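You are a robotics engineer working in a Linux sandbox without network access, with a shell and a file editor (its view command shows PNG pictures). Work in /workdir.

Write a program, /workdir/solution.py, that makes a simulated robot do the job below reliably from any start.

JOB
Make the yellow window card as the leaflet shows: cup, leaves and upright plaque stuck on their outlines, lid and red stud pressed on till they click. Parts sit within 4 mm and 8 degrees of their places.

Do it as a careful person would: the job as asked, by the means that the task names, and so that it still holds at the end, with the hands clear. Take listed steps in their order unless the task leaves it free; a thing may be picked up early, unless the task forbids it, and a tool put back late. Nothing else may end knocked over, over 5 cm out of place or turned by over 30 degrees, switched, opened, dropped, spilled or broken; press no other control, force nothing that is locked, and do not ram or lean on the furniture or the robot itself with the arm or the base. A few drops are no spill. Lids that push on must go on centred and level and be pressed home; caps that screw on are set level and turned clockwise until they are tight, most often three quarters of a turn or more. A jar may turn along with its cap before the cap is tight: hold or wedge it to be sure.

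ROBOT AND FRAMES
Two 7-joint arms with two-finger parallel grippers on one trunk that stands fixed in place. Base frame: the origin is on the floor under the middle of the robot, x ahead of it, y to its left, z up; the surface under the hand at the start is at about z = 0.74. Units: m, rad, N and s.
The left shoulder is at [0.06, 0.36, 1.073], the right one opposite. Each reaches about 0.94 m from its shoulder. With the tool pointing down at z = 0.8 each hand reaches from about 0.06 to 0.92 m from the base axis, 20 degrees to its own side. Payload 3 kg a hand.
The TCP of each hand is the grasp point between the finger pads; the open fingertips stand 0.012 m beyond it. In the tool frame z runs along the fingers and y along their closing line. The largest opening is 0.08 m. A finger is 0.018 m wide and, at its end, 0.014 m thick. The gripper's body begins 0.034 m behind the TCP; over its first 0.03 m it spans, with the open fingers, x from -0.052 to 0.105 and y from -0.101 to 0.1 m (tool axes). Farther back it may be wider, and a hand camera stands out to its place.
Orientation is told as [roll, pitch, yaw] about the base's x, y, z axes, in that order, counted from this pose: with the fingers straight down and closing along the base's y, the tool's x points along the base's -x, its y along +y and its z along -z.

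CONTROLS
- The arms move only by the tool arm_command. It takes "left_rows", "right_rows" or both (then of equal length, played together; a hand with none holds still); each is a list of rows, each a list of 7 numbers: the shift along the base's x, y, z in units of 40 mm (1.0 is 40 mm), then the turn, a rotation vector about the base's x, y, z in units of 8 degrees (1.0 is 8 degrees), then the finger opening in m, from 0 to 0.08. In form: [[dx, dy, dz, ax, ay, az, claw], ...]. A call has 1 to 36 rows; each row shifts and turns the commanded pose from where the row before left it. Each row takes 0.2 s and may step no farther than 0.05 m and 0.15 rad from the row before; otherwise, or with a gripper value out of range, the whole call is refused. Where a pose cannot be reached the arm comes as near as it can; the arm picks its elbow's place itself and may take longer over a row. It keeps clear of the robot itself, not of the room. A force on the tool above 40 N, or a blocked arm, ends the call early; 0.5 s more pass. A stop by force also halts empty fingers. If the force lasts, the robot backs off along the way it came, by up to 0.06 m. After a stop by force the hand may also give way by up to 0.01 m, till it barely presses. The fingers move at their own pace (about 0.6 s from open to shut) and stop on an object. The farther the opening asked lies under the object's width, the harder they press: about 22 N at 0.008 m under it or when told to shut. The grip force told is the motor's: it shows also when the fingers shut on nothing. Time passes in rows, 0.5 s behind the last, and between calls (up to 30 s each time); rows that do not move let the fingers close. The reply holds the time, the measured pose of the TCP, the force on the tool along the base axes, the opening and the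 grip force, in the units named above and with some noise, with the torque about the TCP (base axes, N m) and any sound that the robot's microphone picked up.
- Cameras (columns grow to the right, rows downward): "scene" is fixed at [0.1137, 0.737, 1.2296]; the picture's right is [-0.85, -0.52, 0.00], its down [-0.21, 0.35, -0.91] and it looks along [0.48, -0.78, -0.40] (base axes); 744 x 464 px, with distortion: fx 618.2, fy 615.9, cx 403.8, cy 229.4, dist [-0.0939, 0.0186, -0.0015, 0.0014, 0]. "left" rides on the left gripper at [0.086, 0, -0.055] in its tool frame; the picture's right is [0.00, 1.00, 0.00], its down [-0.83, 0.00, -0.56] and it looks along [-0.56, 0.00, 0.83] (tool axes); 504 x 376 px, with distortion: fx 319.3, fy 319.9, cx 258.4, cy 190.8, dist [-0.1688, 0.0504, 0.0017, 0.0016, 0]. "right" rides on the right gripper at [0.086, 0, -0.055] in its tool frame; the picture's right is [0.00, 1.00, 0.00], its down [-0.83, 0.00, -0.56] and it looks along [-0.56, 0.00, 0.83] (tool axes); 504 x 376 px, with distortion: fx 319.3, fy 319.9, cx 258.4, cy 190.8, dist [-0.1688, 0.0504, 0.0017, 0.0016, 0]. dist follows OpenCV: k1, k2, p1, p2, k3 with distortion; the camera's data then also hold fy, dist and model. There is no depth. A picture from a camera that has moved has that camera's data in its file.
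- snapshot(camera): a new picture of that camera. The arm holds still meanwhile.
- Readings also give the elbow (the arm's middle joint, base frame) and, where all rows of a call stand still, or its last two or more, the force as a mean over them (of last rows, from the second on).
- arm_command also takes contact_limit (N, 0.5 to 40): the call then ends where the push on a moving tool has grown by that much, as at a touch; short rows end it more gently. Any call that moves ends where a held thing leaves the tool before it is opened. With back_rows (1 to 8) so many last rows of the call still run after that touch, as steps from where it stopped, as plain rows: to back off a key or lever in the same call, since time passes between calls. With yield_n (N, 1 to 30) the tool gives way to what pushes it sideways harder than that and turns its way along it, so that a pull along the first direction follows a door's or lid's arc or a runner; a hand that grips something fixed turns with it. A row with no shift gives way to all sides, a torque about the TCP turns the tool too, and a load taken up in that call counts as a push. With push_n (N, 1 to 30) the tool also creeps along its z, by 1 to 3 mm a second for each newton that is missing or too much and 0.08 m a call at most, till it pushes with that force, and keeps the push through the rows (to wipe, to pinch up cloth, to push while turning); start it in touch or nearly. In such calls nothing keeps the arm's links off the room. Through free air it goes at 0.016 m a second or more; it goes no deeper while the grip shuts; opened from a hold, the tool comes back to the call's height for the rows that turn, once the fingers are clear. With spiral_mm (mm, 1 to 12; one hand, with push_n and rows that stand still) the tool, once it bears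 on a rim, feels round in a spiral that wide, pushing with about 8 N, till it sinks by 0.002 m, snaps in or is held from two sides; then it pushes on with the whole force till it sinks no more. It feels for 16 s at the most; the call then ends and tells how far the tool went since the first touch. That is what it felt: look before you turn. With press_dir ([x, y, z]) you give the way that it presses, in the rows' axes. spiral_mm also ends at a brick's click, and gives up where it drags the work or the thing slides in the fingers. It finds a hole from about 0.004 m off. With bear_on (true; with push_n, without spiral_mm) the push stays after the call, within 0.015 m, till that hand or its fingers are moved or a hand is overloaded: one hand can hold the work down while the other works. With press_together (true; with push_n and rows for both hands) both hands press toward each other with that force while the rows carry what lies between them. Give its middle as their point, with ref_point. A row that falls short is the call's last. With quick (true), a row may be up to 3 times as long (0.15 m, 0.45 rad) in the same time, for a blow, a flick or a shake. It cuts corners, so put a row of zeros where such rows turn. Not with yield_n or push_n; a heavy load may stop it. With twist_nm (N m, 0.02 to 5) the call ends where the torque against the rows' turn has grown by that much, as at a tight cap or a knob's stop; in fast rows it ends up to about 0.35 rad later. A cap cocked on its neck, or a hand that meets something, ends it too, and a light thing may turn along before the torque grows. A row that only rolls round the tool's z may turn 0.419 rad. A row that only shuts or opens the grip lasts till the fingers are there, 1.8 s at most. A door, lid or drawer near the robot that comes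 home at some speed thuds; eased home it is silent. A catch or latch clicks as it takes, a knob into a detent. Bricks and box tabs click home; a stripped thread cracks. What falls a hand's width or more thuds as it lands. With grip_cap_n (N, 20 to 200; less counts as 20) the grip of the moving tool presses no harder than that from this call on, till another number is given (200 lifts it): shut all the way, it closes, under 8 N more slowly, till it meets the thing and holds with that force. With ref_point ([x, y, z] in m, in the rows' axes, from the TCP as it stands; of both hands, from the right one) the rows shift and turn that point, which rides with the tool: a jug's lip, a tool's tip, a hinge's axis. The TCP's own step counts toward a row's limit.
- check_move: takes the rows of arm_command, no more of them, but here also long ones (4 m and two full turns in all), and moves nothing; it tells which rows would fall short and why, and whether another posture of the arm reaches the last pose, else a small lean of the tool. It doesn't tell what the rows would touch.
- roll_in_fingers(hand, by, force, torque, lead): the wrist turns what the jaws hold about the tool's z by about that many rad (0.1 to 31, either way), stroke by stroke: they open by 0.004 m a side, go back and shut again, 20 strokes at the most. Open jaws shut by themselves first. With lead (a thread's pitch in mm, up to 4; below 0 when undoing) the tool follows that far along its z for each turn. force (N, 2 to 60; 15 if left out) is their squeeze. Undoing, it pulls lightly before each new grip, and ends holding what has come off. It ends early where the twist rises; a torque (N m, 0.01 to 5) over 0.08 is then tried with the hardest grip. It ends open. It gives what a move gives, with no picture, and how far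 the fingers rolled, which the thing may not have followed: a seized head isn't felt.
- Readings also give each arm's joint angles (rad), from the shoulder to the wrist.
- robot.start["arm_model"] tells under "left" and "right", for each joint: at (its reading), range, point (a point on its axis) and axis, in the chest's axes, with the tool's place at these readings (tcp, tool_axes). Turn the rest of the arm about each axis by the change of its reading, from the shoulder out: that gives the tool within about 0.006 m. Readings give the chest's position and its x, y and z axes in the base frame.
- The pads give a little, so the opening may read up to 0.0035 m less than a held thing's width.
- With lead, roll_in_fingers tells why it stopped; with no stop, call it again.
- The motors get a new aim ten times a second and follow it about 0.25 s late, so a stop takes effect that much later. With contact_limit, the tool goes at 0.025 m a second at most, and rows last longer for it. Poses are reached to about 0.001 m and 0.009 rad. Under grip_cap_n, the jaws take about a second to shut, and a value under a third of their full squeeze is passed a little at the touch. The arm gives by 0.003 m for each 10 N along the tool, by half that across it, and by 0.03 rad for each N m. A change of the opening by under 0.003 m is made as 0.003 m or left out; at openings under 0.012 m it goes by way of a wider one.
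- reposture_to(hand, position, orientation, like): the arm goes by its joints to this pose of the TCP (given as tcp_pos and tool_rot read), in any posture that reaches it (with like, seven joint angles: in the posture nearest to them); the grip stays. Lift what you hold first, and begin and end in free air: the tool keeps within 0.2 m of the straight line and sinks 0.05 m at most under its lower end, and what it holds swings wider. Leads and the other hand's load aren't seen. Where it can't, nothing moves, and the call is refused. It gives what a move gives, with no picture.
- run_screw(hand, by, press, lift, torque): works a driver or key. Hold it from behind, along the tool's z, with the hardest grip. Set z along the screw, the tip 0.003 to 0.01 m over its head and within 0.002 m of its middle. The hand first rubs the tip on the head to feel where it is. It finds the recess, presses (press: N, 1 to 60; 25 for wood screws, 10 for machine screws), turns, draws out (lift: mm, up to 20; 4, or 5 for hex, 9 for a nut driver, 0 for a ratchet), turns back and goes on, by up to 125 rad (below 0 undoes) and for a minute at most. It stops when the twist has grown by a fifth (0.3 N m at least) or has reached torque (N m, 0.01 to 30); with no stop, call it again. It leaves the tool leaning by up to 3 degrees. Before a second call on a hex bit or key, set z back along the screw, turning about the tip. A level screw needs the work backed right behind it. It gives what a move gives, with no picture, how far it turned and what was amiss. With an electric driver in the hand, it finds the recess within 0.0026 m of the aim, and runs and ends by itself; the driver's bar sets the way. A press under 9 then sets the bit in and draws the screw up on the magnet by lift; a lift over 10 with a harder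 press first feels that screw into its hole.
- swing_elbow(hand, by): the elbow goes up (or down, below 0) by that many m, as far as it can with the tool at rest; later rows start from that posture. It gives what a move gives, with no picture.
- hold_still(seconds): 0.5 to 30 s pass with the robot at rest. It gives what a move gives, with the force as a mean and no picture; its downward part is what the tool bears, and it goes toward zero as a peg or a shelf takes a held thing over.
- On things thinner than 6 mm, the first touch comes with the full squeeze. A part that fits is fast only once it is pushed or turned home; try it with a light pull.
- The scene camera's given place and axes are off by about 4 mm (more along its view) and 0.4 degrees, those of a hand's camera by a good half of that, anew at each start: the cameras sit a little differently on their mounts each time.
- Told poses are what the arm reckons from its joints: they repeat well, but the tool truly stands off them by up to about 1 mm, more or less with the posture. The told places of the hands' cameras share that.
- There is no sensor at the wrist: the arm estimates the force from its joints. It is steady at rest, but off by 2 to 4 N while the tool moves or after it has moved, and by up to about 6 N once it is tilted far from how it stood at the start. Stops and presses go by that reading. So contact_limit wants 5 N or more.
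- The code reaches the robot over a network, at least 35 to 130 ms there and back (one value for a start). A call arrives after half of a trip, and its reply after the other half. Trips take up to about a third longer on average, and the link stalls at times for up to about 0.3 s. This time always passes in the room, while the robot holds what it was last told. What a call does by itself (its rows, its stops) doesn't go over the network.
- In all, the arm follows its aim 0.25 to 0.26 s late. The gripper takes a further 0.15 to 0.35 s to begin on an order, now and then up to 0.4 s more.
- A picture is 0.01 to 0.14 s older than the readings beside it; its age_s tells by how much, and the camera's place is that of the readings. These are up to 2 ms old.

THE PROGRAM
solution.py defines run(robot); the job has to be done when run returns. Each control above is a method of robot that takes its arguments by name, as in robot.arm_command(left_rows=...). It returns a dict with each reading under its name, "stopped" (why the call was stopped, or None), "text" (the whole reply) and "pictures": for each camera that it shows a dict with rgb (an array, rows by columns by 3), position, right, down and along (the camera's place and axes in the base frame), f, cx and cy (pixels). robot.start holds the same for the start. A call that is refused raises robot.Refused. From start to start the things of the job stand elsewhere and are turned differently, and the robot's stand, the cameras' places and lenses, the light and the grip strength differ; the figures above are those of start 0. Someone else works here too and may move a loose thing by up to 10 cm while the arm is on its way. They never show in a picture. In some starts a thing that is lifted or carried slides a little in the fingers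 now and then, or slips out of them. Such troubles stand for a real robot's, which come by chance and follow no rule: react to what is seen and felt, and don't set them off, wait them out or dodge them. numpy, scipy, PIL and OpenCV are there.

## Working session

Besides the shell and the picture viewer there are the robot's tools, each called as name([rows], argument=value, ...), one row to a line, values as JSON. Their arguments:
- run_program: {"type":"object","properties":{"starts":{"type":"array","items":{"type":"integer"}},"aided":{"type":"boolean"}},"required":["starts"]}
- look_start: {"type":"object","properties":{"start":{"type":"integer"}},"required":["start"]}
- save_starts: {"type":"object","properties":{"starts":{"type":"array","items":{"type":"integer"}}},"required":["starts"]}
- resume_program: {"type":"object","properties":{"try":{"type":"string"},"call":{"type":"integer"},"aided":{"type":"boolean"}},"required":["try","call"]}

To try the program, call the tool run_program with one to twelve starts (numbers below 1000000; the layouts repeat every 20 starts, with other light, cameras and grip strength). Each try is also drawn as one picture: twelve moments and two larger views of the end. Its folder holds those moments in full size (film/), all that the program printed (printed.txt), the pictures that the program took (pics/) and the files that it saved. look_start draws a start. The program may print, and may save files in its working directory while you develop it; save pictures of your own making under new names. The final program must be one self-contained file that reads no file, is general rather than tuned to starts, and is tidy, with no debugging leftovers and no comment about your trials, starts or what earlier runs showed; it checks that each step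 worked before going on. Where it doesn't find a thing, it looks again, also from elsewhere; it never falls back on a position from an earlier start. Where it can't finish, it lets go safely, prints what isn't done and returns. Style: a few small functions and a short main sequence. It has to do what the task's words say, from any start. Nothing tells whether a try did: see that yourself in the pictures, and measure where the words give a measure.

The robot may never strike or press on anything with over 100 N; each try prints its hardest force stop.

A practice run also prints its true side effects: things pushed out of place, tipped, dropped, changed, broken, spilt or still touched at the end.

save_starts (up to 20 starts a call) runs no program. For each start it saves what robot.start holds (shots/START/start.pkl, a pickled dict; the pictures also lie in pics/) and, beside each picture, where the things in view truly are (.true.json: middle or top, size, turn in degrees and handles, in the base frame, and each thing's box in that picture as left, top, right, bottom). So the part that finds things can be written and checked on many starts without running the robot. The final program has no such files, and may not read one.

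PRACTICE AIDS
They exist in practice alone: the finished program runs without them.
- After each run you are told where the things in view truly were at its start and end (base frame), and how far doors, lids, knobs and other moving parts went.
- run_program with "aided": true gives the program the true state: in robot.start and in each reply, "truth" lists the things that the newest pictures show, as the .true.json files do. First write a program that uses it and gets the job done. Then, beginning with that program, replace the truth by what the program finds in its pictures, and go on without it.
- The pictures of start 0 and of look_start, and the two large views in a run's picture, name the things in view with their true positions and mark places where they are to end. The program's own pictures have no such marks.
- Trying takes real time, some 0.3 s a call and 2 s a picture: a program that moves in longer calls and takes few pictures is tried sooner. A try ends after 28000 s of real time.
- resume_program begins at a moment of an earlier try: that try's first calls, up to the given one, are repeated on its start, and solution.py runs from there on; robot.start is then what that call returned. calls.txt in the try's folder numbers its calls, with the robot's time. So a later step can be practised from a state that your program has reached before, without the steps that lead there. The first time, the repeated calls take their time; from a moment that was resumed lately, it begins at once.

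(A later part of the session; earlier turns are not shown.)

run_program(starts=[450,451,452,453,454,455,456,457,458,459])

```text
start 450: the program ran to its end; ended at 523 s after 347 calls; force stops 0; side effects: none; picture: runs/119_start450/film.png
truly, at the start (base frame, m): yellow window card middle [0.698, -0.067, 0.754], turned -116.0 degrees; shaker cup middle [0.54, 0.175, 0.758], turned -106.0 degrees; gold shaker bead middle [0.6, 0.06, 0.754], turned -36.0 degrees; gold shaker bead middle [0.682, 0.265, 0.754], turned -131.0 degrees; gold shaker bead middle [0.737, 0.162, 0.754], turned 37.0 degrees; stick-on leaf middle [0.78, -0.185, 0.761], turned -90.0 degrees; stick-on leaf middle [0.78, -0.255, 0.761], turned -90.0 degrees; stick-on plaque middle [0.7, -0.22, 0.761], turned -90.0 degrees; shaker lid middle [0.821, 0.219, 0.755], turned 81.0 degrees; red press stud middle [0.843, -0.124, 0.755], turned -78.0 degrees; yellow window card cover middle [0.734, 0.025, 0.76], turned to 11.0 degrees (shut 180.0, open 0.0); pink project board middle [0.69, 0.015, 0.749], turned -90.0 degrees
truly, at the end (base frame, m): yellow window card middle [0.627, -0.033, 0.754], turned -91.0 degrees; shaker cup middle [0.658, -0.034, 0.76], turned -106.0 degrees; gold shaker bead middle [0.657, -0.023, 0.759], turned -6.0 degrees; gold shaker bead middle [0.668, -0.038, 0.759], turned -129.0 degrees; gold shaker bead middle [0.648, -0.04, 0.759], turned 68.0 degrees; stick-on leaf middle [0.601, -0.016, 0.756], turned -125.0 degrees; stick-on leaf middle [0.595, -0.046, 0.756], turned 124.0 degrees; stick-on plaque middle [0.566, -0.033, 0.756], turned -91.0 degrees; shaker lid middle [0.658, -0.034, 0.766], turned 91.0 degrees; red press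 stud middle [0.607, -0.07, 0.758], turned 3.0 degrees
truly, parts that move: yellow window card cover turns from 180 (shut) to 0 (open) degrees: 11 at the start, 11 to 180.1 on the way, 179.7 at the end
The card is made.

start 451: the program ran to its end; ended at 506 s after 326 calls; force stops 0; side effects: none; picture: runs/119_start451/film.png
truly, at the start (base frame, m): yellow window card middle [0.577, -0.082, 0.754], turned -158.0 degrees; shaker cup middle [0.692, 0.106, 0.758], turned -53.0 degrees; gold shaker bead middle [0.805, 0.28, 0.754], turned -160.0 degrees; gold shaker bead middle [0.584, 0.23, 0.754], turned 148.0 degrees; gold shaker bead middle [0.538, 0.048, 0.754], turned -154.0 degrees; stick-on leaf middle [0.78, -0.235, 0.761], turned -90.0 degrees; stick-on leaf middle [0.78, -0.305, 0.761], turned -90.0 degrees; stick-on plaque middle [0.7, -0.27, 0.761], turned -90.0 degrees; shaker lid middle [0.603, 0.317, 0.755], turned 24.0 degrees; red press stud middle [0.582, 0.065, 0.755], turned 153.0 degrees; yellow window card cover middle [0.665, -0.037, 0.76], turned to 11.0 degrees (shut 180.0, open 0.0); pink project board middle [0.69, -0.035, 0.749], turned -90.0 degrees
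truly, at the end (base frame, m): yellow window card middle [0.628, -0.032, 0.754], turned -90.0 degrees; shaker cup middle [0.658, -0.031, 0.759], turned 17.0 degrees; gold shaker bead middle [0.664, -0.02, 0.759], turned -95.0 degrees; gold shaker bead middle [0.657, -0.043, 0.759], turned -132.0 degrees; gold shaker bead middle [0.645, -0.03, 0.759], turned -86.0 degrees; stick-on leaf middle [0.594, -0.044, 0.756], turned 125.0 degrees; stick-on leaf middle [0.601, -0.015, 0.756], turned -125.0 degrees; stick-on plaque middle [0.566, -0.033, 0.756], turned -90.0 degrees; shaker lid middle [0.658, -0.031, 0.766], turned 94.0 degrees; red press stud middle [0.608, -0.069, 0.758], turned -116.0 degrees
truly, parts that move: yellow window card cover turns from 180 (shut) to 0 (open) degrees: 11 at the start, 11 to 180.1 on the way, 179.7 at the end
The card is made.

start 452: the program ran to its end; ended at 504 s after 318 calls; force stops 0; side effects: none; picture: runs/119_start452/film.png
truly, at the start (base frame, m): yellow window card middle [0.67, -0.135, 0.754], turned -90.0 degrees; shaker cup middle [0.616, 0.076, 0.758], turned -79.0 degrees; gold shaker bead middle [0.684, 0.087, 0.756], turned -132.0 degrees; gold shaker bead middle [0.533, 0.176, 0.754], turned -29.0 degrees; gold shaker bead middle [0.768, -0.094, 0.754], turned 36.0 degrees; stick-on leaf middle [0.73, -0.285, 0.761], turned -90.0 degrees; stick-on leaf middle [0.73, -0.355, 0.761], turned -90.0 degrees; stick-on plaque middle [0.65, -0.32, 0.761], turned -90.0 degrees; shaker lid middle [0.771, 0.075, 0.755], turned -43.0 degrees; red press stud middle [0.568, -0.082, 0.755], turned -99.0 degrees; yellow window card cover middle [0.661, -0.036, 0.76], turned to 11.0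 degrees (shut 180.0, open 0.0); pink project board middle [0.64, -0.085, 0.749], turned -90.0 degrees
truly, at the end (base frame, m): yellow window card middle [0.625, -0.037, 0.754], turned -90.0 degrees; shaker cup middle [0.656, -0.039, 0.76], turned -78.0 degrees; gold shaker bead middle [0.651, -0.028, 0.759], turned -132.0 degrees; gold shaker bead middle [0.665, -0.04, 0.759], turned -49.0 degrees; gold shaker bead middle [0.649, -0.048, 0.759], turned 37.0 degrees; stick-on leaf middle [0.592, -0.05, 0.756], turned 125.0 degrees; stick-on leaf middle [0.6, -0.02, 0.756], turned -125.0 degrees; stick-on plaque middle [0.564, -0.037, 0.756], turned -90.0 degrees; shaker lid middle [0.656, -0.039, 0.766], turned -44.0 degrees; red press stud middle [0.605, -0.074, 0.758], turned -9.0 degrees
truly, parts that move: yellow window card cover turns from 180 (shut) to 0 (open) degrees: 11 at the start, 11 to 180.1 on the way, 179.7 at the end
The card is made.

start 453: the program ran to its end; ended at 484 s after 319 calls; force stops 0; side effects: none; picture: runs/119_start453/film.png
truly, at the start (base frame, m): yellow window card middle [0.668, 0.103, 0.754], turned 100.0 degrees; shaker cup middle [0.649, 0.382, 0.758], turned 176.0 degrees; gold shaker bead middle [0.535, 0.147, 0.754], turned -14.0 degrees; gold shaker bead middle [0.751, 0.232, 0.754], turned -85.0 degrees; gold shaker bead middle [0.508, 0.274, 0.754], turned 2.0 degrees; stick-on leaf middle [0.73, -0.185, 0.761], turned -90.0 degrees; stick-on leaf middle [0.73, -0.255, 0.761], turned -90.0 degrees; stick-on plaque middle [0.65, -0.22, 0.761], turned -90.0 degrees; shaker lid middle [0.548, 0.339, 0.755], turned -166.0 degrees; red press stud middle [0.629, -0.098, 0.755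], turned -156.0 degrees; yellow window card cover middle [0.694, 0.007, 0.76], turned to 11.0 degrees (shut 180.0, open 0.0); pink project board middle [0.64, 0.015, 0.749], turned -90.0 degrees
truly, at the end (base frame, m): yellow window card middle [0.624, -0.034, 0.754], turned -91.0 degrees; shaker cup middle [0.655, -0.034, 0.759], turned -15.0 degrees; gold shaker bead middle [0.656, -0.046, 0.759], turned 155.0 degrees; gold shaker bead middle [0.665, -0.029, 0.759], turned 50.0 degrees; gold shaker bead middle [0.645, -0.031, 0.759], turned 171.0 degrees; stick-on leaf middle [0.598, -0.016, 0.756], turned -126.0 degrees; stick-on leaf middle [0.591, -0.047, 0.756], turned 124.0 degrees; stick-on plaque middle [0.563, -0.034, 0.756], turned -91.0 degrees; shaker lid middle [0.655, -0.034, 0.765], turned 3.0 degrees; red press stud middle [0.604, -0.071, 0.758], turned -36.0 degrees
truly, parts that move: yellow window card cover turns from 180 (shut) to 0 (open) degrees: 11 at the start, 11 to 180.1 on the way, 179.7 at the end
The card is made.

start 454: the program ran to its end; ended at 543 s after 349 calls; force stops 0; side effects: none; picture: runs/119_start454/film.png
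truly, at the start (base frame, m): yellow window card middle [0.663, -0.042, 0.754], turned -21.0 degrees; shaker cup middle [0.677, 0.384, 0.758], turned 174.0 degrees; gold shaker bead middle [0.66, 0.256, 0.754], turned 8.0 degrees; gold shaker bead middle [0.532, 0.364, 0.754], turned -153.0 degrees; gold shaker bead middle [0.515, 0.275, 0.754], turned -112.0 degrees; stick-on leaf middle [0.68, -0.185, 0.761], turned -90.0 degrees; stick-on leaf middle [0.68, -0.255, 0.761], turned -90.0 degrees; stick-on plaque middle [0.6, -0.22, 0.761], turned -90.0 degrees; shaker lid middle [0.723, 0.278, 0.755], turned -88.0 degrees; red press stud middle [0.709, -0.19, 0.755], turned 101.0 degrees; yellow window card cover middle [0.567, -0.014, 0.76], turned to 11.0 degrees (shut 180.0, open 0.0); pink project board middle [0.59, 0.015, 0.749], turned -90.0 degrees; window card leaflet middle [0.922, -0.097, 0.873], turned -86.0 degrees
truly, at the end (base frame, m): yellow window card middle [0.626, -0.037, 0.754], turned -93.0 degrees; shaker cup middle [0.657, -0.038, 0.759], turned 101.0 degrees; gold shaker bead middle [0.656, -0.031, 0.759], turned -59.0 degrees; gold shaker bead middle [0.666, -0.047, 0.759], turned 149.0 degrees; gold shaker bead middle [0.65, -0.048, 0.759], turned 145.0 degrees; stick-on leaf middle [0.601, -0.019, 0.756], turned -129.0 degrees; stick-on leaf middle [0.593, -0.048, 0.756], turned 122.0 degrees; stick-on plaque middle [0.564, -0.033, 0.756], turned -93.0 degrees; shaker lid middle [0.657, -0.038, 0.765], turned -160.0 degrees; red press stud middle [0.604, -0.073, 0.758], turned -66.0 degrees
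truly, parts that move: yellow window card cover turns from 180 (shut) to 0 (open) degrees: 11 at the start, 11 to 180.1 on the way, 179.7 at the end
The card is made.

start 455: the program ran to its end; ended at 736 s after 434 calls; force stops 0; side effects: none; picture: runs/119_start455/film.png
truly, at the start (base frame, m): yellow window card middle [0.713, 0.079, 0.754], turned 38.0 degrees; shaker cup middle [0.756, 0.252, 0.76], turned -105.0 degrees; gold shaker bead middle [0.845, 0.223, 0.754], turned 159.0 degrees; gold shaker bead middle [0.726, 0.371, 0.754], turned 9.0 degrees; gold shaker bead middle [0.871, 0.026, 0.744], turned -65.0 degrees; stick-on leaf middle [0.78, -0.185, 0.761], turned -90.0 degrees; stick-on leaf middle [0.78, -0.255, 0.761], turned -90.0 degrees; stick-on plaque middle [0.7, -0.22, 0.761], turned -90.0 degrees; shaker lid middle [0.585, 0.16, 0.755], turned 180.0 degrees; red press stud middle [0.603, -0.243, 0.755], turned -40.0 degrees; yellow window card cover middle [0.641, 0.011, 0.76], turned to 11.0 degrees (shut 180.0, open 0.0); pink project board middle [0.69, 0.015, 0.749], turned -90.0 degrees
truly, at the end (base frame, m): yellow window card middle [0.626, -0.035, 0.754], turned -92.0 degrees; shaker cup middle [0.655, -0.036, 0.76], turned 124.0 degrees; gold shaker bead middle [0.652, -0.025, 0.759], turned 28.0 degrees; gold shaker bead middle [0.646, -0.044, 0.759], turned -124.0 degrees; gold shaker bead middle [0.662, -0.038, 0.759], turned 34.0 degrees; stick-on leaf middle [0.593, -0.047, 0.756], turned -57.0 degrees; stick-on leaf middle [0.599, -0.018, 0.756], turned -127.0 degrees; stick-on plaque middle [0.564, -0.033, 0.756], turned -92.0 degrees; shaker lid middle [0.655, -0.036,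 0.766], turned 48.0 degrees; red press stud middle [0.604, -0.071, 0.758], turned 48.0 degrees
truly, parts that move: yellow window card cover turns from 180 (shut) to 0 (open) degrees: 11 at the start, 11 to 180.1 on the way, 179.7 at the end
The card is made.

start 456: the program ran to its end; ended at 477 s after 305 calls; force stops 0; side effects: none; picture: runs/119_start456/film.png
truly, at the start (base frame, m): yellow window card middle [0.58, 0.003, 0.754], turned 120.0 degrees; shaker cup middle [0.767, 0.386, 0.758], turned -80.0 degrees; gold shaker bead middle [0.763, 0.241, 0.754], turned 94.0 degrees; gold shaker bead middle [0.706, 0.386, 0.754], turned -45.0 degrees; gold shaker bead middle [0.643, 0.14, 0.754], turned -94.0 degrees; stick-on leaf middle [0.73, -0.185, 0.761], turned -90.0 degrees; stick-on leaf middle [0.73, -0.255, 0.761], turned -90.0 degrees; stick-on plaque middle [0.65, -0.22, 0.761], turned -90.0 degrees; shaker lid middle [0.665, 0.298, 0.755], turned -174.0 degrees; red press stud middle [0.495, -0.247, 0.755], turned -148.0 degrees; yellow window card cover middle [0.637, -0.079, 0.76], turned to 11.0 degrees (shut 180.0, open 0.0); pink project board middle [0.64, 0.015, 0.749], turned -90.0 degrees
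truly, at the end (base frame, m): yellow window card middle [0.623, -0.034, 0.754], turned -91.0 degrees; shaker cup middle [0.653, -0.034, 0.76], turned 70.0 degrees; gold shaker bead middle [0.654, -0.023, 0.759], turned -117.0 degrees; gold shaker bead middle [0.661, -0.038, 0.759], turned 105.0 degrees; gold shaker bead middle [0.645, -0.038, 0.759], turned 54.0 degrees; stick-on leaf middle [0.59, -0.047, 0.756], turned 125.0 degrees; stick-on leaf middle [0.596, -0.017, 0.756], turned -125.0 degrees; stick-on plaque middle [0.561, -0.034, 0.756], turned -91.0 degrees; shaker lid middle [0.653, -0.035, 0.766], turned -24.0 degrees; red press stud middle [0.603, -0.071, 0.758], turned -57.0 degrees
truly, parts that move: yellow window card cover turns from 180 (shut) to 0 (open) degrees: 11 at the start, 11 to 180.1 on the way, 179.7 at the end
The card is made.

start 457: the program ran to its end; ended at 515 s after 333 calls; force stops 0; side effects: none; picture: runs/119_start457/film.png
truly, at the start (base frame, m): yellow window card middle [0.493, 0.051, 0.754], turned 114.0 degrees; shaker cup middle [0.732, 0.421, 0.758], turned -67.0 degrees; gold shaker bead middle [0.589, 0.402, 0.754], turned 174.0 degrees; gold shaker bead middle [0.549, 0.192, 0.754], turned -114.0 degrees; gold shaker bead middle [0.471, 0.205, 0.754], turned -34.0 degrees; stick-on leaf middle [0.68, -0.135, 0.761], turned -90.0 degrees; stick-on leaf middle [0.68, -0.205, 0.761], turned -90.0 degrees; stick-on plaque middle [0.6, -0.17, 0.761], turned -90.0 degrees; shaker lid middle [0.699, 0.056, 0.755], turned -111.0 degrees; red press stud middle [0.49, -0.22, 0.755], turned 93.0 degrees; pink project board middle [0.59, 0.065, 0.749], turned -90.0 degrees; yellow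 window card cover middle [0.542, -0.036, 0.76], turned to 11.0 degrees (shut 180.0, open 0.0)
truly, at the end (base frame, m): yellow window card middle [0.623, -0.028, 0.754], turned -90.0 degrees; shaker cup middle [0.653, -0.028, 0.759], turned 93.0 degrees; gold shaker bead middle [0.662, -0.033, 0.759], turned -25.0 degrees; gold shaker bead middle [0.644, -0.034, 0.759], turned 46.0 degrees; gold shaker bead middle [0.653, -0.017, 0.759], turned 126.0 degrees; stick-on leaf middle [0.591, -0.041, 0.756], turned 126.0 degrees; stick-on leaf middle [0.597, -0.012, 0.756], turned -125.0 degrees; stick-on plaque middle [0.564, -0.027, 0.756], turned -90.0 degrees; shaker lid middle [0.652, -0.027, 0.766], turned 49.0 degrees; red press stud middle [0.603, -0.065, 0.758], turned -175.0 degrees
truly, parts that move: yellow window card cover turns from 180 (shut) to 0 (open) degrees: 11 at the start, 10.9 to 180.1 on the way, 179.7 at the end
The card is made.

start 458: the program ran to its end; ended at 500 s after 326 calls; force stops 0; side effects: none; picture: runs/119_start458/film.png
truly, at the start (base frame, m): yellow window card middle [0.651, 0.028, 0.754], turned 178.0 degrees; shaker cup middle [0.506, 0.077, 0.758], turned -155.0 degrees; gold shaker bead middle [0.517, 0.24, 0.754], turned -57.0 degrees; gold shaker bead middle [0.621, 0.456, 0.754], turned -148.0 degrees; gold shaker bead middle [0.516, -0.019, 0.754], turned -51.0 degrees; stick-on leaf middle [0.73, -0.135, 0.761], turned -90.0 degrees; stick-on leaf middle [0.73, -0.205, 0.761], turned -90.0 degrees; stick-on plaque middle [0.65, -0.17, 0.761], turned -90.0 degrees; shaker lid middle [0.779, 0.237, 0.755], turned -174.0 degrees; red press stud middle [0.592, -0.094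, 0.755], turned -26.0 degrees; pink project board middle [0.64, 0.065, 0.749], turned -90.0 degrees; yellow window card cover middle [0.75, 0.033, 0.76], turned to 11.0 degrees (shut 180.0, open 0.0)
truly, at the end (base frame, m): yellow window card middle [0.626, -0.026, 0.754], turned -89.0 degrees; shaker cup middle [0.656, -0.025, 0.759], turned -65.0 degrees; gold shaker bead middle [0.644, -0.03, 0.759], turned 35.0 degrees; gold shaker bead middle [0.661, -0.037, 0.759], turned -58.0 degrees; gold shaker bead middle [0.658, -0.019, 0.759], turned 40.0 degrees; stick-on leaf middle [0.593, -0.04, 0.756], turned 126.0 degrees; stick-on leaf middle [0.599, -0.011, 0.756], turned -124.0 degrees; stick-on plaque middle [0.564, -0.027, 0.756], turned -89.0 degrees; shaker lid middle [0.656, -0.025, 0.765], turned -82.0 degrees; red press stud middle [0.606, -0.064, 0.758], turned 65.0 degrees
truly, parts that move: yellow window card cover turns from 180 (shut) to 0 (open) degrees: 11 at the start, 11 to 180.1 on the way, 179.7 at the end
The card is made.

start 459: the program ran to its end; ended at 434 s after 293 calls; force stops 0; side effects: none; picture: runs/119_start459/film.png
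truly, at the start (base frame, m): yellow window card middle [0.709, 0.054, 0.754], turned -72.0 degrees; shaker cup middle [0.654, 0.369, 0.758], turned 76.0 degrees; gold shaker bead middle [0.839, 0.092, 0.754], turned -62.0 degrees; gold shaker bead middle [0.552, 0.022, 0.754], turned 147.0 degrees; gold shaker bead middle [0.534, 0.133, 0.754], turned -95.0 degrees; stick-on leaf middle [0.78, -0.135, 0.761], turned -90.0 degrees; stick-on leaf middle [0.78, -0.205, 0.761], turned -90.0 degrees; stick-on plaque middle [0.7, -0.17, 0.761], turned -90.0 degrees; shaker lid middle [0.797, 0.42, 0.755], turned 36.0 degrees; red press stud middle [0.591, -0.19, 0.755], turned -8.0 degrees; yellow window card cover middle [0.671, 0.146, 0.76], turned to 11.0 degrees (shut 180.0, open 0.0); pink project board middle [0.69, 0.065, 0.749], turned -90.0 degrees
truly, at the end (base frame, m): yellow window card middle [0.626, -0.029, 0.754], turned -89.0 degrees; shaker cup middle [0.656, -0.028, 0.76], turned 57.0 degrees; gold shaker bead middle [0.647, -0.029, 0.759], turned -71.0 degrees; gold shaker bead middle [0.662, -0.036, 0.759], turned 127.0 degrees; gold shaker bead middle [0.661, -0.019, 0.759], turned -115.0 degrees; stick-on leaf middle [0.595, -0.043, 0.756], turned 126.0 degrees; stick-on leaf middle [0.599, -0.012, 0.756], turned -124.0 degrees; stick-on plaque middle [0.565, -0.028, 0.756], turned -90.0 degrees; shaker lid middle [0.657, -0.028, 0.766], turned 17.0 degrees; red press stud middle [0.606, -0.066, 0.758], turned 82.0 degrees
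truly, parts that move: yellow window card cover turns from 180 (shut) to 0 (open) degrees: 11 at the start, 11 to 180.1 on the way, 179.7 at the end
The card is made.
```

run_program(starts=[460,461,462,463,464,465,466,467,468,469])

```text
start 460: the program ran to its end; ended at 518 s after 326 calls; force stops 0; side effects: none; picture: runs/120_start460/film.png
truly, at the start (base frame, m): yellow window card middle [0.62, -0.085, 0.754], turned -90.0 degrees; shaker cup middle [0.584, 0.134, 0.758], turned -61.0 degrees; gold shaker bead middle [0.506, -0.082, 0.754], turned -30.0 degrees; gold shaker bead middle [0.529, 0.123, 0.754], turned -92.0 degrees; gold shaker bead middle [0.472, 0.286, 0.754], turned 14.0 degrees; stick-on leaf middle [0.68, -0.235, 0.761], turned -90.0 degrees; stick-on leaf middle [0.68, -0.305, 0.761], turned -90.0 degrees; stick-on plaque middle [0.6, -0.27, 0.761], turned -90.0 degrees; shaker lid middle [0.67, 0.319, 0.755], turned 59.0 degrees; red press stud middle [0.453, -0.159, 0.755], turned 50.0 degrees; yellow window card cover middle [0.611, 0.014, 0.76], turned to 11.0 degrees (shut 180.0, open 0.0); pink project board middle [0.59, -0.035, 0.749], turned -90.0 degrees
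truly, at the end (base frame, m): yellow window card middle [0.623, -0.036, 0.754], turned -90.0 degrees; shaker cup middle [0.654, -0.036, 0.759], turned -61.0 degrees; gold shaker bead middle [0.662, -0.041, 0.759], turned -30.0 degrees; gold shaker bead middle [0.655, -0.027, 0.759], turned -114.0 degrees; gold shaker bead middle [0.643, -0.038, 0.759], turned 15.0 degrees; stick-on leaf middle [0.592, -0.048, 0.756], turned 125.0 degrees; stick-on leaf middle [0.597, -0.019, 0.756], turned -125.0 degrees; stick-on plaque middle [0.562, -0.036, 0.756], turned -91.0 degrees; shaker lid middle [0.654, -0.036, 0.766], turned 59.0 degrees; red press stud middle [0.603, -0.073, 0.758], turned 141.0 degrees
truly, parts that move: yellow window card cover turns from 180 (shut) to 0 (open) degrees: 11 at the start, 11 to 180.1 on the way, 179.7 at the end
The card is made.

start 461: the program ran to its end; ended at 508 s after 326 calls; force stops 1, the hardest at 40 N; side effects: none; picture: runs/120_start461/film.png
truly, at the start (base frame, m): yellow window card middle [0.586, -0.028, 0.754], turned 21.0 degrees; shaker cup middle [0.475, 0.121, 0.758], turned 178.0 degrees; gold shaker bead middle [0.57, 0.112, 0.754], turned -95.0 degrees; gold shaker bead middle [0.747, -0.053, 0.754], turned 136.0 degrees; gold shaker bead middle [0.698, 0.089, 0.754], turned -53.0 degrees; stick-on leaf middle [0.68, -0.235, 0.761], turned -90.0 degrees; stick-on leaf middle [0.68, -0.305, 0.761], turned -90.0 degrees; stick-on plaque middle [0.6, -0.27, 0.761], turned -90.0 degrees; shaker lid middle [0.755, 0.253, 0.753], turned -171.0 degrees; red press stud middle [0.745, -0.275, 0.755], turned -51.0 degrees; yellow window card cover middle [0.496, -0.071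, 0.76], turned to 11.0 degrees (shut 180.0, open 0.0); pink project board middle [0.59, -0.035, 0.749], turned -90.0 degrees
truly, at the end (base frame, m): yellow window card middle [0.626, -0.033, 0.754], turned -91.0 degrees; shaker cup middle [0.655, -0.033, 0.759], turned 67.0 degrees; gold shaker bead middle [0.656, -0.024, 0.759], turned 149.0 degrees; gold shaker bead middle [0.665, -0.041, 0.759], turned 26.0 degrees; gold shaker bead middle [0.643, -0.034, 0.759], turned -165.0 degrees; stick-on leaf middle [0.593, -0.045, 0.756], turned 124.0 degrees; stick-on leaf middle [0.6, -0.016, 0.756], turned -126.0 degrees; stick-on plaque middle [0.564, -0.032, 0.756], turned -92.0 degrees; shaker lid middle [0.655, -0.033, 0.765], turned 79.0 degrees; red press stud middle [0.605, -0.07, 0.758], turned 38.0 degrees
truly, parts that move: yellow window card cover turns from 180 (shut) to 0 (open) degrees: 11 at the start, 11 to 180.1 on the way, 179.7 at the end
The card is made.

start 462: the program ran to its end; ended at 499 s after 318 calls; force stops 0; side effects: none; picture: runs/120_start462/film.png
truly, at the start (base frame, m): yellow window card middle [0.683, 0.053, 0.754], turned 125.0 degrees; shaker cup middle [0.696, 0.394, 0.758], turned -10.0 degrees; gold shaker bead middle [0.862, 0.366, 0.754], turned 59.0 degrees; gold shaker bead middle [0.767, 0.312, 0.754], turned -109.0 degrees; gold shaker bead middle [0.755, 0.19, 0.754], turned -44.0 degrees; stick-on leaf middle [0.83, -0.135, 0.761], turned -90.0 degrees; stick-on leaf middle [0.83, -0.205, 0.761], turned -90.0 degrees; stick-on plaque middle [0.75, -0.17, 0.761], turned -90.0 degrees; shaker lid middle [0.593, 0.242, 0.755], turned -97.0 degrees; red press stud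 middle [0.675, -0.213, 0.755], turned -146.0 degrees; pink project board middle [0.74, 0.065, 0.749], turned -90.0 degrees; yellow window card cover middle [0.747, -0.023, 0.76], turned to 11.0 degrees (shut 180.0, open 0.0)
truly, at the end (base frame, m): yellow window card middle [0.681, -0.028, 0.754], turned -91.0 degrees; shaker cup middle [0.71, -0.028, 0.759], turned 129.0 degrees; gold shaker bead middle [0.712, -0.017, 0.759], turned -162.0 degrees; gold shaker bead middle [0.718, -0.035, 0.759], turned 44.0 degrees; gold shaker bead middle [0.699, -0.033, 0.759], turned 105.0 degrees; stick-on leaf middle [0.649, -0.042, 0.756], turned 124.0 degrees; stick-on leaf middle [0.654, -0.01, 0.756], turned -126.0 degrees; stick-on plaque middle [0.618, -0.027, 0.756], turned -91.0 degrees; shaker lid middle [0.71, -0.028, 0.765], turned 52.0 degrees; red press stud middle [0.66, -0.064, 0.758], turned -57.0 degrees
truly, parts that move: yellow window card cover turns from 180 (shut) to 0 (open) degrees: 11 at the start, 11 to 180.1 on the way, 179.7 at the end
The card is made.

start 463: the program ran to its end; ended at 715 s after 434 calls; force stops 0; side effects: none; picture: runs/120_start463/film.png
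truly, at the start (base frame, m): yellow window card middle [0.59, 0.058, 0.754], turned -8.0 degrees; shaker cup middle [0.537, 0.296, 0.758], turned -99.0 degrees; gold shaker bead middle [0.518, 0.381, 0.754], turned 140.0 degrees; gold shaker bead middle [0.561, 0.421, 0.754], turned -76.0 degrees; gold shaker bead middle [0.763, 0.331, 0.744], turned -125.0 degrees; stick-on leaf middle [0.68, -0.135, 0.761], turned -90.0 degrees; stick-on leaf middle [0.68, -0.205, 0.761], turned -90.0 degrees; stick-on plaque middle [0.6, -0.17, 0.761], turned -90.0 degrees; shaker lid middle [0.7, 0.364, 0.755], turned 28.0 degrees; red press stud middle [0.722, -0.001, 0.755], turned 100.0 degrees; yellow window card cover middle [0.491, 0.063, 0.76], turned to 11.0 degrees (shut 180.0, open 0.0); pink project board middle [0.59, 0.065, 0.749], turned -90.0 degrees
truly, at the end (base frame, m): yellow window card middle [0.618, -0.029, 0.754], turned -90.0 degrees; shaker cup middle [0.648, -0.029, 0.76], turned -179.0 degrees; gold shaker bead middle [0.647, -0.017, 0.759], turned 60.0 degrees; gold shaker bead middle [0.659, -0.028, 0.759], turned -156.0 degrees; gold shaker bead middle [0.643, -0.033, 0.759], turned 156.0 degrees; stick-on leaf middle [0.591, -0.012, 0.756], turned -124.0 degrees; stick-on leaf middle [0.587, -0.043, 0.756], turned 126.0 degrees; stick-on plaque middle [0.557, -0.029, 0.756], turned -90.0 degrees; shaker lid middle [0.648, -0.029, 0.766], turned -46.0 degrees; red press stud middle [0.598, -0.066, 0.758], turned -164.0 degrees
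truly, parts that move: yellow window card cover turns from 180 (shut) to 0 (open) degrees: 11 at the start, 10.9 to 180.1 on the way, 179.7 at the end
The card is made.

start 464: the program ran to its end; ended at 479 s after 309 calls; force stops 0; side effects: none; picture: runs/120_start464/film.png
truly, at the start (base frame, m): yellow window card middle [0.627, -0.004, 0.754], turned -179.0 degrees; shaker cup middle [0.796, 0.257, 0.758], turned -56.0 degrees; gold shaker bead middle [0.504, 0.15, 0.754], turned -20.0 degrees; gold shaker bead middle [0.531, -0.086, 0.754], turned -65.0 degrees; gold shaker bead middle [0.524, 0.014, 0.754], turned 69.0 degrees; stick-on leaf middle [0.73, -0.235, 0.761], turned -90.0 degrees; stick-on leaf middle [0.73, -0.305, 0.761], turned -90.0 degrees; stick-on plaque middle [0.65, -0.27, 0.761], turned -90.0 degrees; shaker lid middle [0.724, 0.356, 0.755], turned 121.0 degrees; red press stud middle [0.707, -0.387, 0.755], turned -74.0 degrees; yellow window card cover middle [0.726, 0.007, 0.76], turned to 11.0 degrees (shut 180.0, open 0.0); pink project board middle [0.64, -0.035, 0.749], turned -90.0 degrees; window card leaflet middle [0.964, 0.006, 0.873], turned -88.0 degrees
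truly, at the end (base frame, m): yellow window card middle [0.624, -0.036, 0.754], turned -91.0 degrees; shaker cup middle [0.654, -0.038, 0.759], turned 32.0 degrees; gold shaker bead middle [0.661, -0.028, 0.759], turned 65.0 degrees; gold shaker bead middle [0.657, -0.048, 0.759], turned 23.0 degrees; gold shaker bead middle [0.641, -0.037, 0.759], turned 160.0 degrees; stick-on leaf middle [0.592, -0.048, 0.756], turned 125.0 degrees; stick-on leaf middle [0.598, -0.019, 0.756], turned -126.0 degrees; stick-on plaque middle [0.563, -0.034, 0.756], turned -91.0 degrees; shaker lid middle [0.654, -0.038, 0.766], turned -150.0 degrees; red press stud middle [0.603, -0.073, 0.758], turned 16.0 degrees
truly, parts that move: yellow window card cover turns from 180 (shut) to 0 (open) degrees: 11 at the start, 10.9 to 180.1 on the way, 179.7 at the end
The card is made.

start 465: the program ran to its end; ended at 474 s after 318 calls; force stops 0; side effects: none; picture: runs/120_start465/film.png
truly, at the start (base frame, m): yellow window card middle [0.713, 0.065, 0.754], turned -107.0 degrees; shaker cup middle [0.559, 0.142, 0.758], turned 95.0 degrees; gold shaker bead middle [0.676, 0.322, 0.754], turned -46.0 degrees; gold shaker bead middle [0.604, 0.231, 0.754], turned -7.0 degrees; gold shaker bead middle [0.727, 0.431, 0.754], turned 29.0 degrees; stick-on leaf middle [0.78, -0.135, 0.761], turned -90.0 degrees; stick-on leaf middle [0.78, -0.205, 0.761], turned -90.0 degrees; stick-on plaque middle [0.7, -0.17, 0.761], turned -90.0 degrees; shaker lid middle [0.755, 0.281, 0.757], turned -90.0 degrees; red press stud middle [0.785, -0.287, 0.755], turned 100.0 degrees; yellow window card cover middle [0.734, 0.163, 0.76], turned to 11.0 degrees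 (shut 180.0, open 0.0); pink project board middle [0.69, 0.065, 0.749], turned -90.0 degrees
truly, at the end (base frame, m): yellow window card middle [0.625, -0.031, 0.754], turned -89.0 degrees; shaker cup middle [0.656, -0.031, 0.759], turned 116.0 degrees; gold shaker bead middle [0.645, -0.036, 0.759], turned -25.0 degrees; gold shaker bead middle [0.654, -0.019, 0.759], turned 13.0 degrees; gold shaker bead middle [0.665, -0.037, 0.759], turned 50.0 degrees; stick-on leaf middle [0.593, -0.045, 0.756], turned 126.0 degrees; stick-on leaf middle [0.598, -0.016, 0.756], turned -124.0 degrees; stick-on plaque middle [0.563, -0.032, 0.756], turned -89.0 degrees; shaker lid middle [0.656, -0.031, 0.765], turned -69.0 degrees; red press stud middle [0.606, -0.068, 0.758], turned -165.0 degrees
truly, parts that move: yellow window card cover turns from 180 (shut) to 0 (open) degrees: 11 at the start, 11 to 180.1 on the way, 179.7 at the end
The card is made.

start 466: the program ran to its end; ended at 477 s after 316 calls; force stops 0; side effects: none; picture: runs/120_start466/film.png
truly, at the start (base frame, m): yellow window card middle [0.72, -0.135, 0.754], turned -90.0 degrees; shaker cup middle [0.57, 0.109, 0.758], turned 20.0 degrees; gold shaker bead middle [0.636, 0.131, 0.754], turned -84.0 degrees; gold shaker bead middle [0.588, -0.069, 0.754], turned -112.0 degrees; gold shaker bead middle [0.617, -0.102, 0.754], turned 75.0 degrees; stick-on leaf middle [0.78, -0.285, 0.761], turned -90.0 degrees; stick-on leaf middle [0.78, -0.355, 0.761], turned -90.0 degrees; stick-on plaque middle [0.7, -0.32, 0.761], turned -90.0 degrees; shaker lid middle [0.798, 0.078, 0.756], turned 171.0 degrees; red press stud middle [0.749, -0.211, 0.755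], turned -138.0 degrees; yellow window card cover middle [0.711, -0.036, 0.76], turned to 11.0 degrees (shut 180.0, open 0.0); pink project board middle [0.69, -0.085, 0.749], turned -90.0 degrees
truly, at the end (base frame, m): yellow window card middle [0.622, -0.046, 0.754], turned -90.0 degrees; shaker cup middle [0.653, -0.046, 0.76], turned 20.0 degrees; gold shaker bead middle [0.652, -0.034, 0.759], turned -84.0 degrees; gold shaker bead middle [0.662, -0.052, 0.759], turned -110.0 degrees; gold shaker bead middle [0.642, -0.05, 0.759], turned 75.0 degrees; stick-on leaf middle [0.595, -0.03, 0.756], turned -124.0 degrees; stick-on leaf middle [0.59, -0.06, 0.756], turned 125.0 degrees; stick-on plaque middle [0.561, -0.046, 0.756], turned -90.0 degrees; shaker lid middle [0.653, -0.046, 0.765], turned 141.0 degrees; red press stud middle [0.602, -0.083, 0.758], turned -47.0 degrees
truly, parts that move: yellow window card cover turns from 180 (shut) to 0 (open) degrees: 11 at the start, 10.9 to 180.1 on the way, 179.7 at the end
The card is made.

start 467: the program ran to its end; ended at 483 s after 318 calls; force stops 0; side effects: none; picture: runs/120_start467/film.png
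truly, at the start (base frame, m): yellow window card middle [0.546, 0.185, 0.755], turned -171.0 degrees; shaker cup middle [0.495, 0.318, 0.758], turned 45.0 degrees; gold shaker bead middle [0.419, 0.092, 0.754], turned -84.0 degrees; gold shaker bead middle [0.539, 0.442, 0.754], turned 131.0 degrees; gold shaker bead middle [0.671, 0.315, 0.754], turned 45.0 degrees; stick-on leaf middle [0.63, -0.135, 0.761], turned -90.0 degrees; stick-on leaf middle [0.63, -0.205, 0.761], turned -90.0 degrees; stick-on plaque middle [0.55, -0.17, 0.761], turned -90.0 degrees; shaker lid middle [0.64, 0.411, 0.755], turned 122.0 degrees; red press stud middle [0.713, -0.256, 0.745], turned -75.0 degrees; pink project board middle [0.54, 0.065, 0.749], turned -90.0 degrees; yellow window card cover middle [0.642, 0.209, 0.762], turned to 11.0 degrees (shut 180.0, open 0.0); window card leaflet middle [0.875, -0.013, 0.873], turned -94.0 degrees
truly, at the end (base frame, m): yellow window card middle [0.585, -0.029, 0.754], turned -90.0 degrees; shaker cup middle [0.614, -0.029, 0.759], turned 125.0 degrees; gold shaker bead middle [0.626, -0.034, 0.759], turned -3.0 degrees; gold shaker bead middle [0.616, -0.017, 0.759], turned -150.0 degrees; gold shaker bead middle [0.605, -0.033, 0.759], turned 67.0 degrees; stick-on leaf middle [0.552, -0.042, 0.756], turned 126.0 degrees; stick-on leaf middle [0.558, -0.013, 0.756], turned -124.0 degrees; stick-on plaque middle [0.523, -0.03, 0.756], turned -89.0 degrees; shaker lid middle [0.615, -0.029, 0.766], turned -157.0 degrees; red press stud middle [0.565, -0.066, 0.758], turned 17.0 degrees; pink project board middle [0.54, 0.065, 0.749], turned -90.0 degrees; yellow window card cover middle [0.576, -0.029, 0.753], turned to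 179.7 degrees (shut 180.0, open 0.0)
truly, parts that move: yellow window card cover turns from 180 (shut) to 0 (open) degrees: 11 at the start, 11 to 180.1 on the way, 179.7 at the end
The card is made.

start 468: the program ran to its end; ended at 498 s after 308 calls; force stops 0; side effects: none; picture: runs/120_start468/film.png
truly, at the start (base frame, m): yellow window card middle [0.562, -0.042, 0.754], turned 167.0 degrees; shaker cup middle [0.52, 0.113, 0.758], turned -131.0 degrees; gold shaker bead middle [0.536, 0.289, 0.754], turned 139.0 degrees; gold shaker bead middle [0.646, 0.089, 0.754], turned 58.0 degrees; gold shaker bead middle [0.736, 0.323, 0.754], turned -89.0 degrees; stick-on leaf middle [0.68, -0.235, 0.761], turned -90.0 degrees; stick-on leaf middle [0.68, -0.305, 0.761], turned -90.0 degrees; stick-on plaque middle [0.6, -0.27, 0.761], turned -90.0 degrees; shaker lid middle [0.614, 0.336, 0.755], turned -104.0 degrees; red press stud middle [0.566, -0.207, 0.755], turned 137.0 degrees; pink project board middle [0.59, -0.035, 0.749], turned -90.0 degrees; yellow window card cover middle [0.661, -0.057, 0.76], turned to 11.0 degrees (shut 180.0, open 0.0); window card leaflet middle [0.888, 0.047, 0.873], turned -97.0 degrees
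truly, at the end (base frame, m): yellow window card middle [0.623, -0.035, 0.754], turned -90.0 degrees; shaker cup middle [0.654, -0.034, 0.759], turned -30.0 degrees; gold shaker bead middle [0.663, -0.043, 0.759], turned -121.0 degrees; gold shaker bead middle [0.655, -0.024, 0.759], turned 151.0 degrees; gold shaker bead middle [0.644, -0.041, 0.759], turned 11.0 degrees; stick-on leaf middle [0.589, -0.048, 0.756], turned 125.0 degrees; stick-on leaf middle [0.596, -0.019, 0.756], turned -125.0 degrees; stick-on plaque middle [0.561, -0.035, 0.756], turned -90.0 degrees; shaker lid middle [0.654, -0.034, 0.765], turned -3.0 degrees; red press stud middle [0.603, -0.072, 0.758], turned -133.0 degrees
truly, parts that move: yellow window card cover turns from 180 (shut) to 0 (open) degrees: 11 at the start, 11 to 180.1 on the way, 179.7 at the end
The card is made.

start 469: the program ran to its end; ended at 486 s after 315 calls; force stops 0; side effects: none; picture: runs/120_start469/film.png
truly, at the start (base frame, m): yellow window card middle [0.659, 0.022, 0.754], turned 99.0 degrees; shaker cup middle [0.688, 0.387, 0.758], turned 73.0 degrees; gold shaker bead middle [0.682, 0.163, 0.754], turned -54.0 degrees; gold shaker bead middle [0.629, 0.391, 0.754], turned 101.0 degrees; gold shaker bead middle [0.556, 0.388, 0.754], turned 138.0 degrees; stick-on leaf middle [0.68, -0.185, 0.761], turned -90.0 degrees; stick-on leaf middle [0.68, -0.255, 0.761], turned -90.0 degrees; stick-on plaque middle [0.6, -0.22, 0.761], turned -90.0 degrees; shaker lid middle [0.486, 0.168, 0.755], turned 123.0 degrees; red press stud middle [0.478, 0.072, 0.755], turned -57.0 degrees; yellow window card cover middle [0.683, -0.075, 0.76], turned to 11.0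 degrees (shut 180.0, open 0.0); pink project board middle [0.59, 0.015, 0.749], turned -90.0 degrees; window card leaflet middle [0.893, 0.06, 0.873], turned -83.0 degrees
truly, at the end (base frame, m): yellow window card middle [0.62, -0.035, 0.754], turned -89.0 degrees; shaker cup middle [0.652, -0.036, 0.76], turned -115.0 degrees; gold shaker bead middle [0.648, -0.045, 0.759], turned 118.0 degrees; gold shaker bead middle [0.649, -0.026, 0.759], turned -87.0 degrees; gold shaker bead middle [0.664, -0.036, 0.759], turned -51.0 degrees; stick-on leaf middle [0.594, -0.018, 0.756], turned -124.0 degrees; stick-on leaf middle [0.588, -0.048, 0.756], turned 127.0 degrees; stick-on plaque middle [0.56, -0.036, 0.756], turned -89.0 degrees; shaker lid middle [0.652, -0.036, 0.765], turned -62.0 degrees; red press stud middle [0.601, -0.073, 0.758], turned 33.0 degrees
truly, parts that move: yellow window card cover turns from 180 (shut) to 0 (open) degrees: 11 at the start, 11 to 180.1 on the way, 179.7 at the end
The card is made.
```

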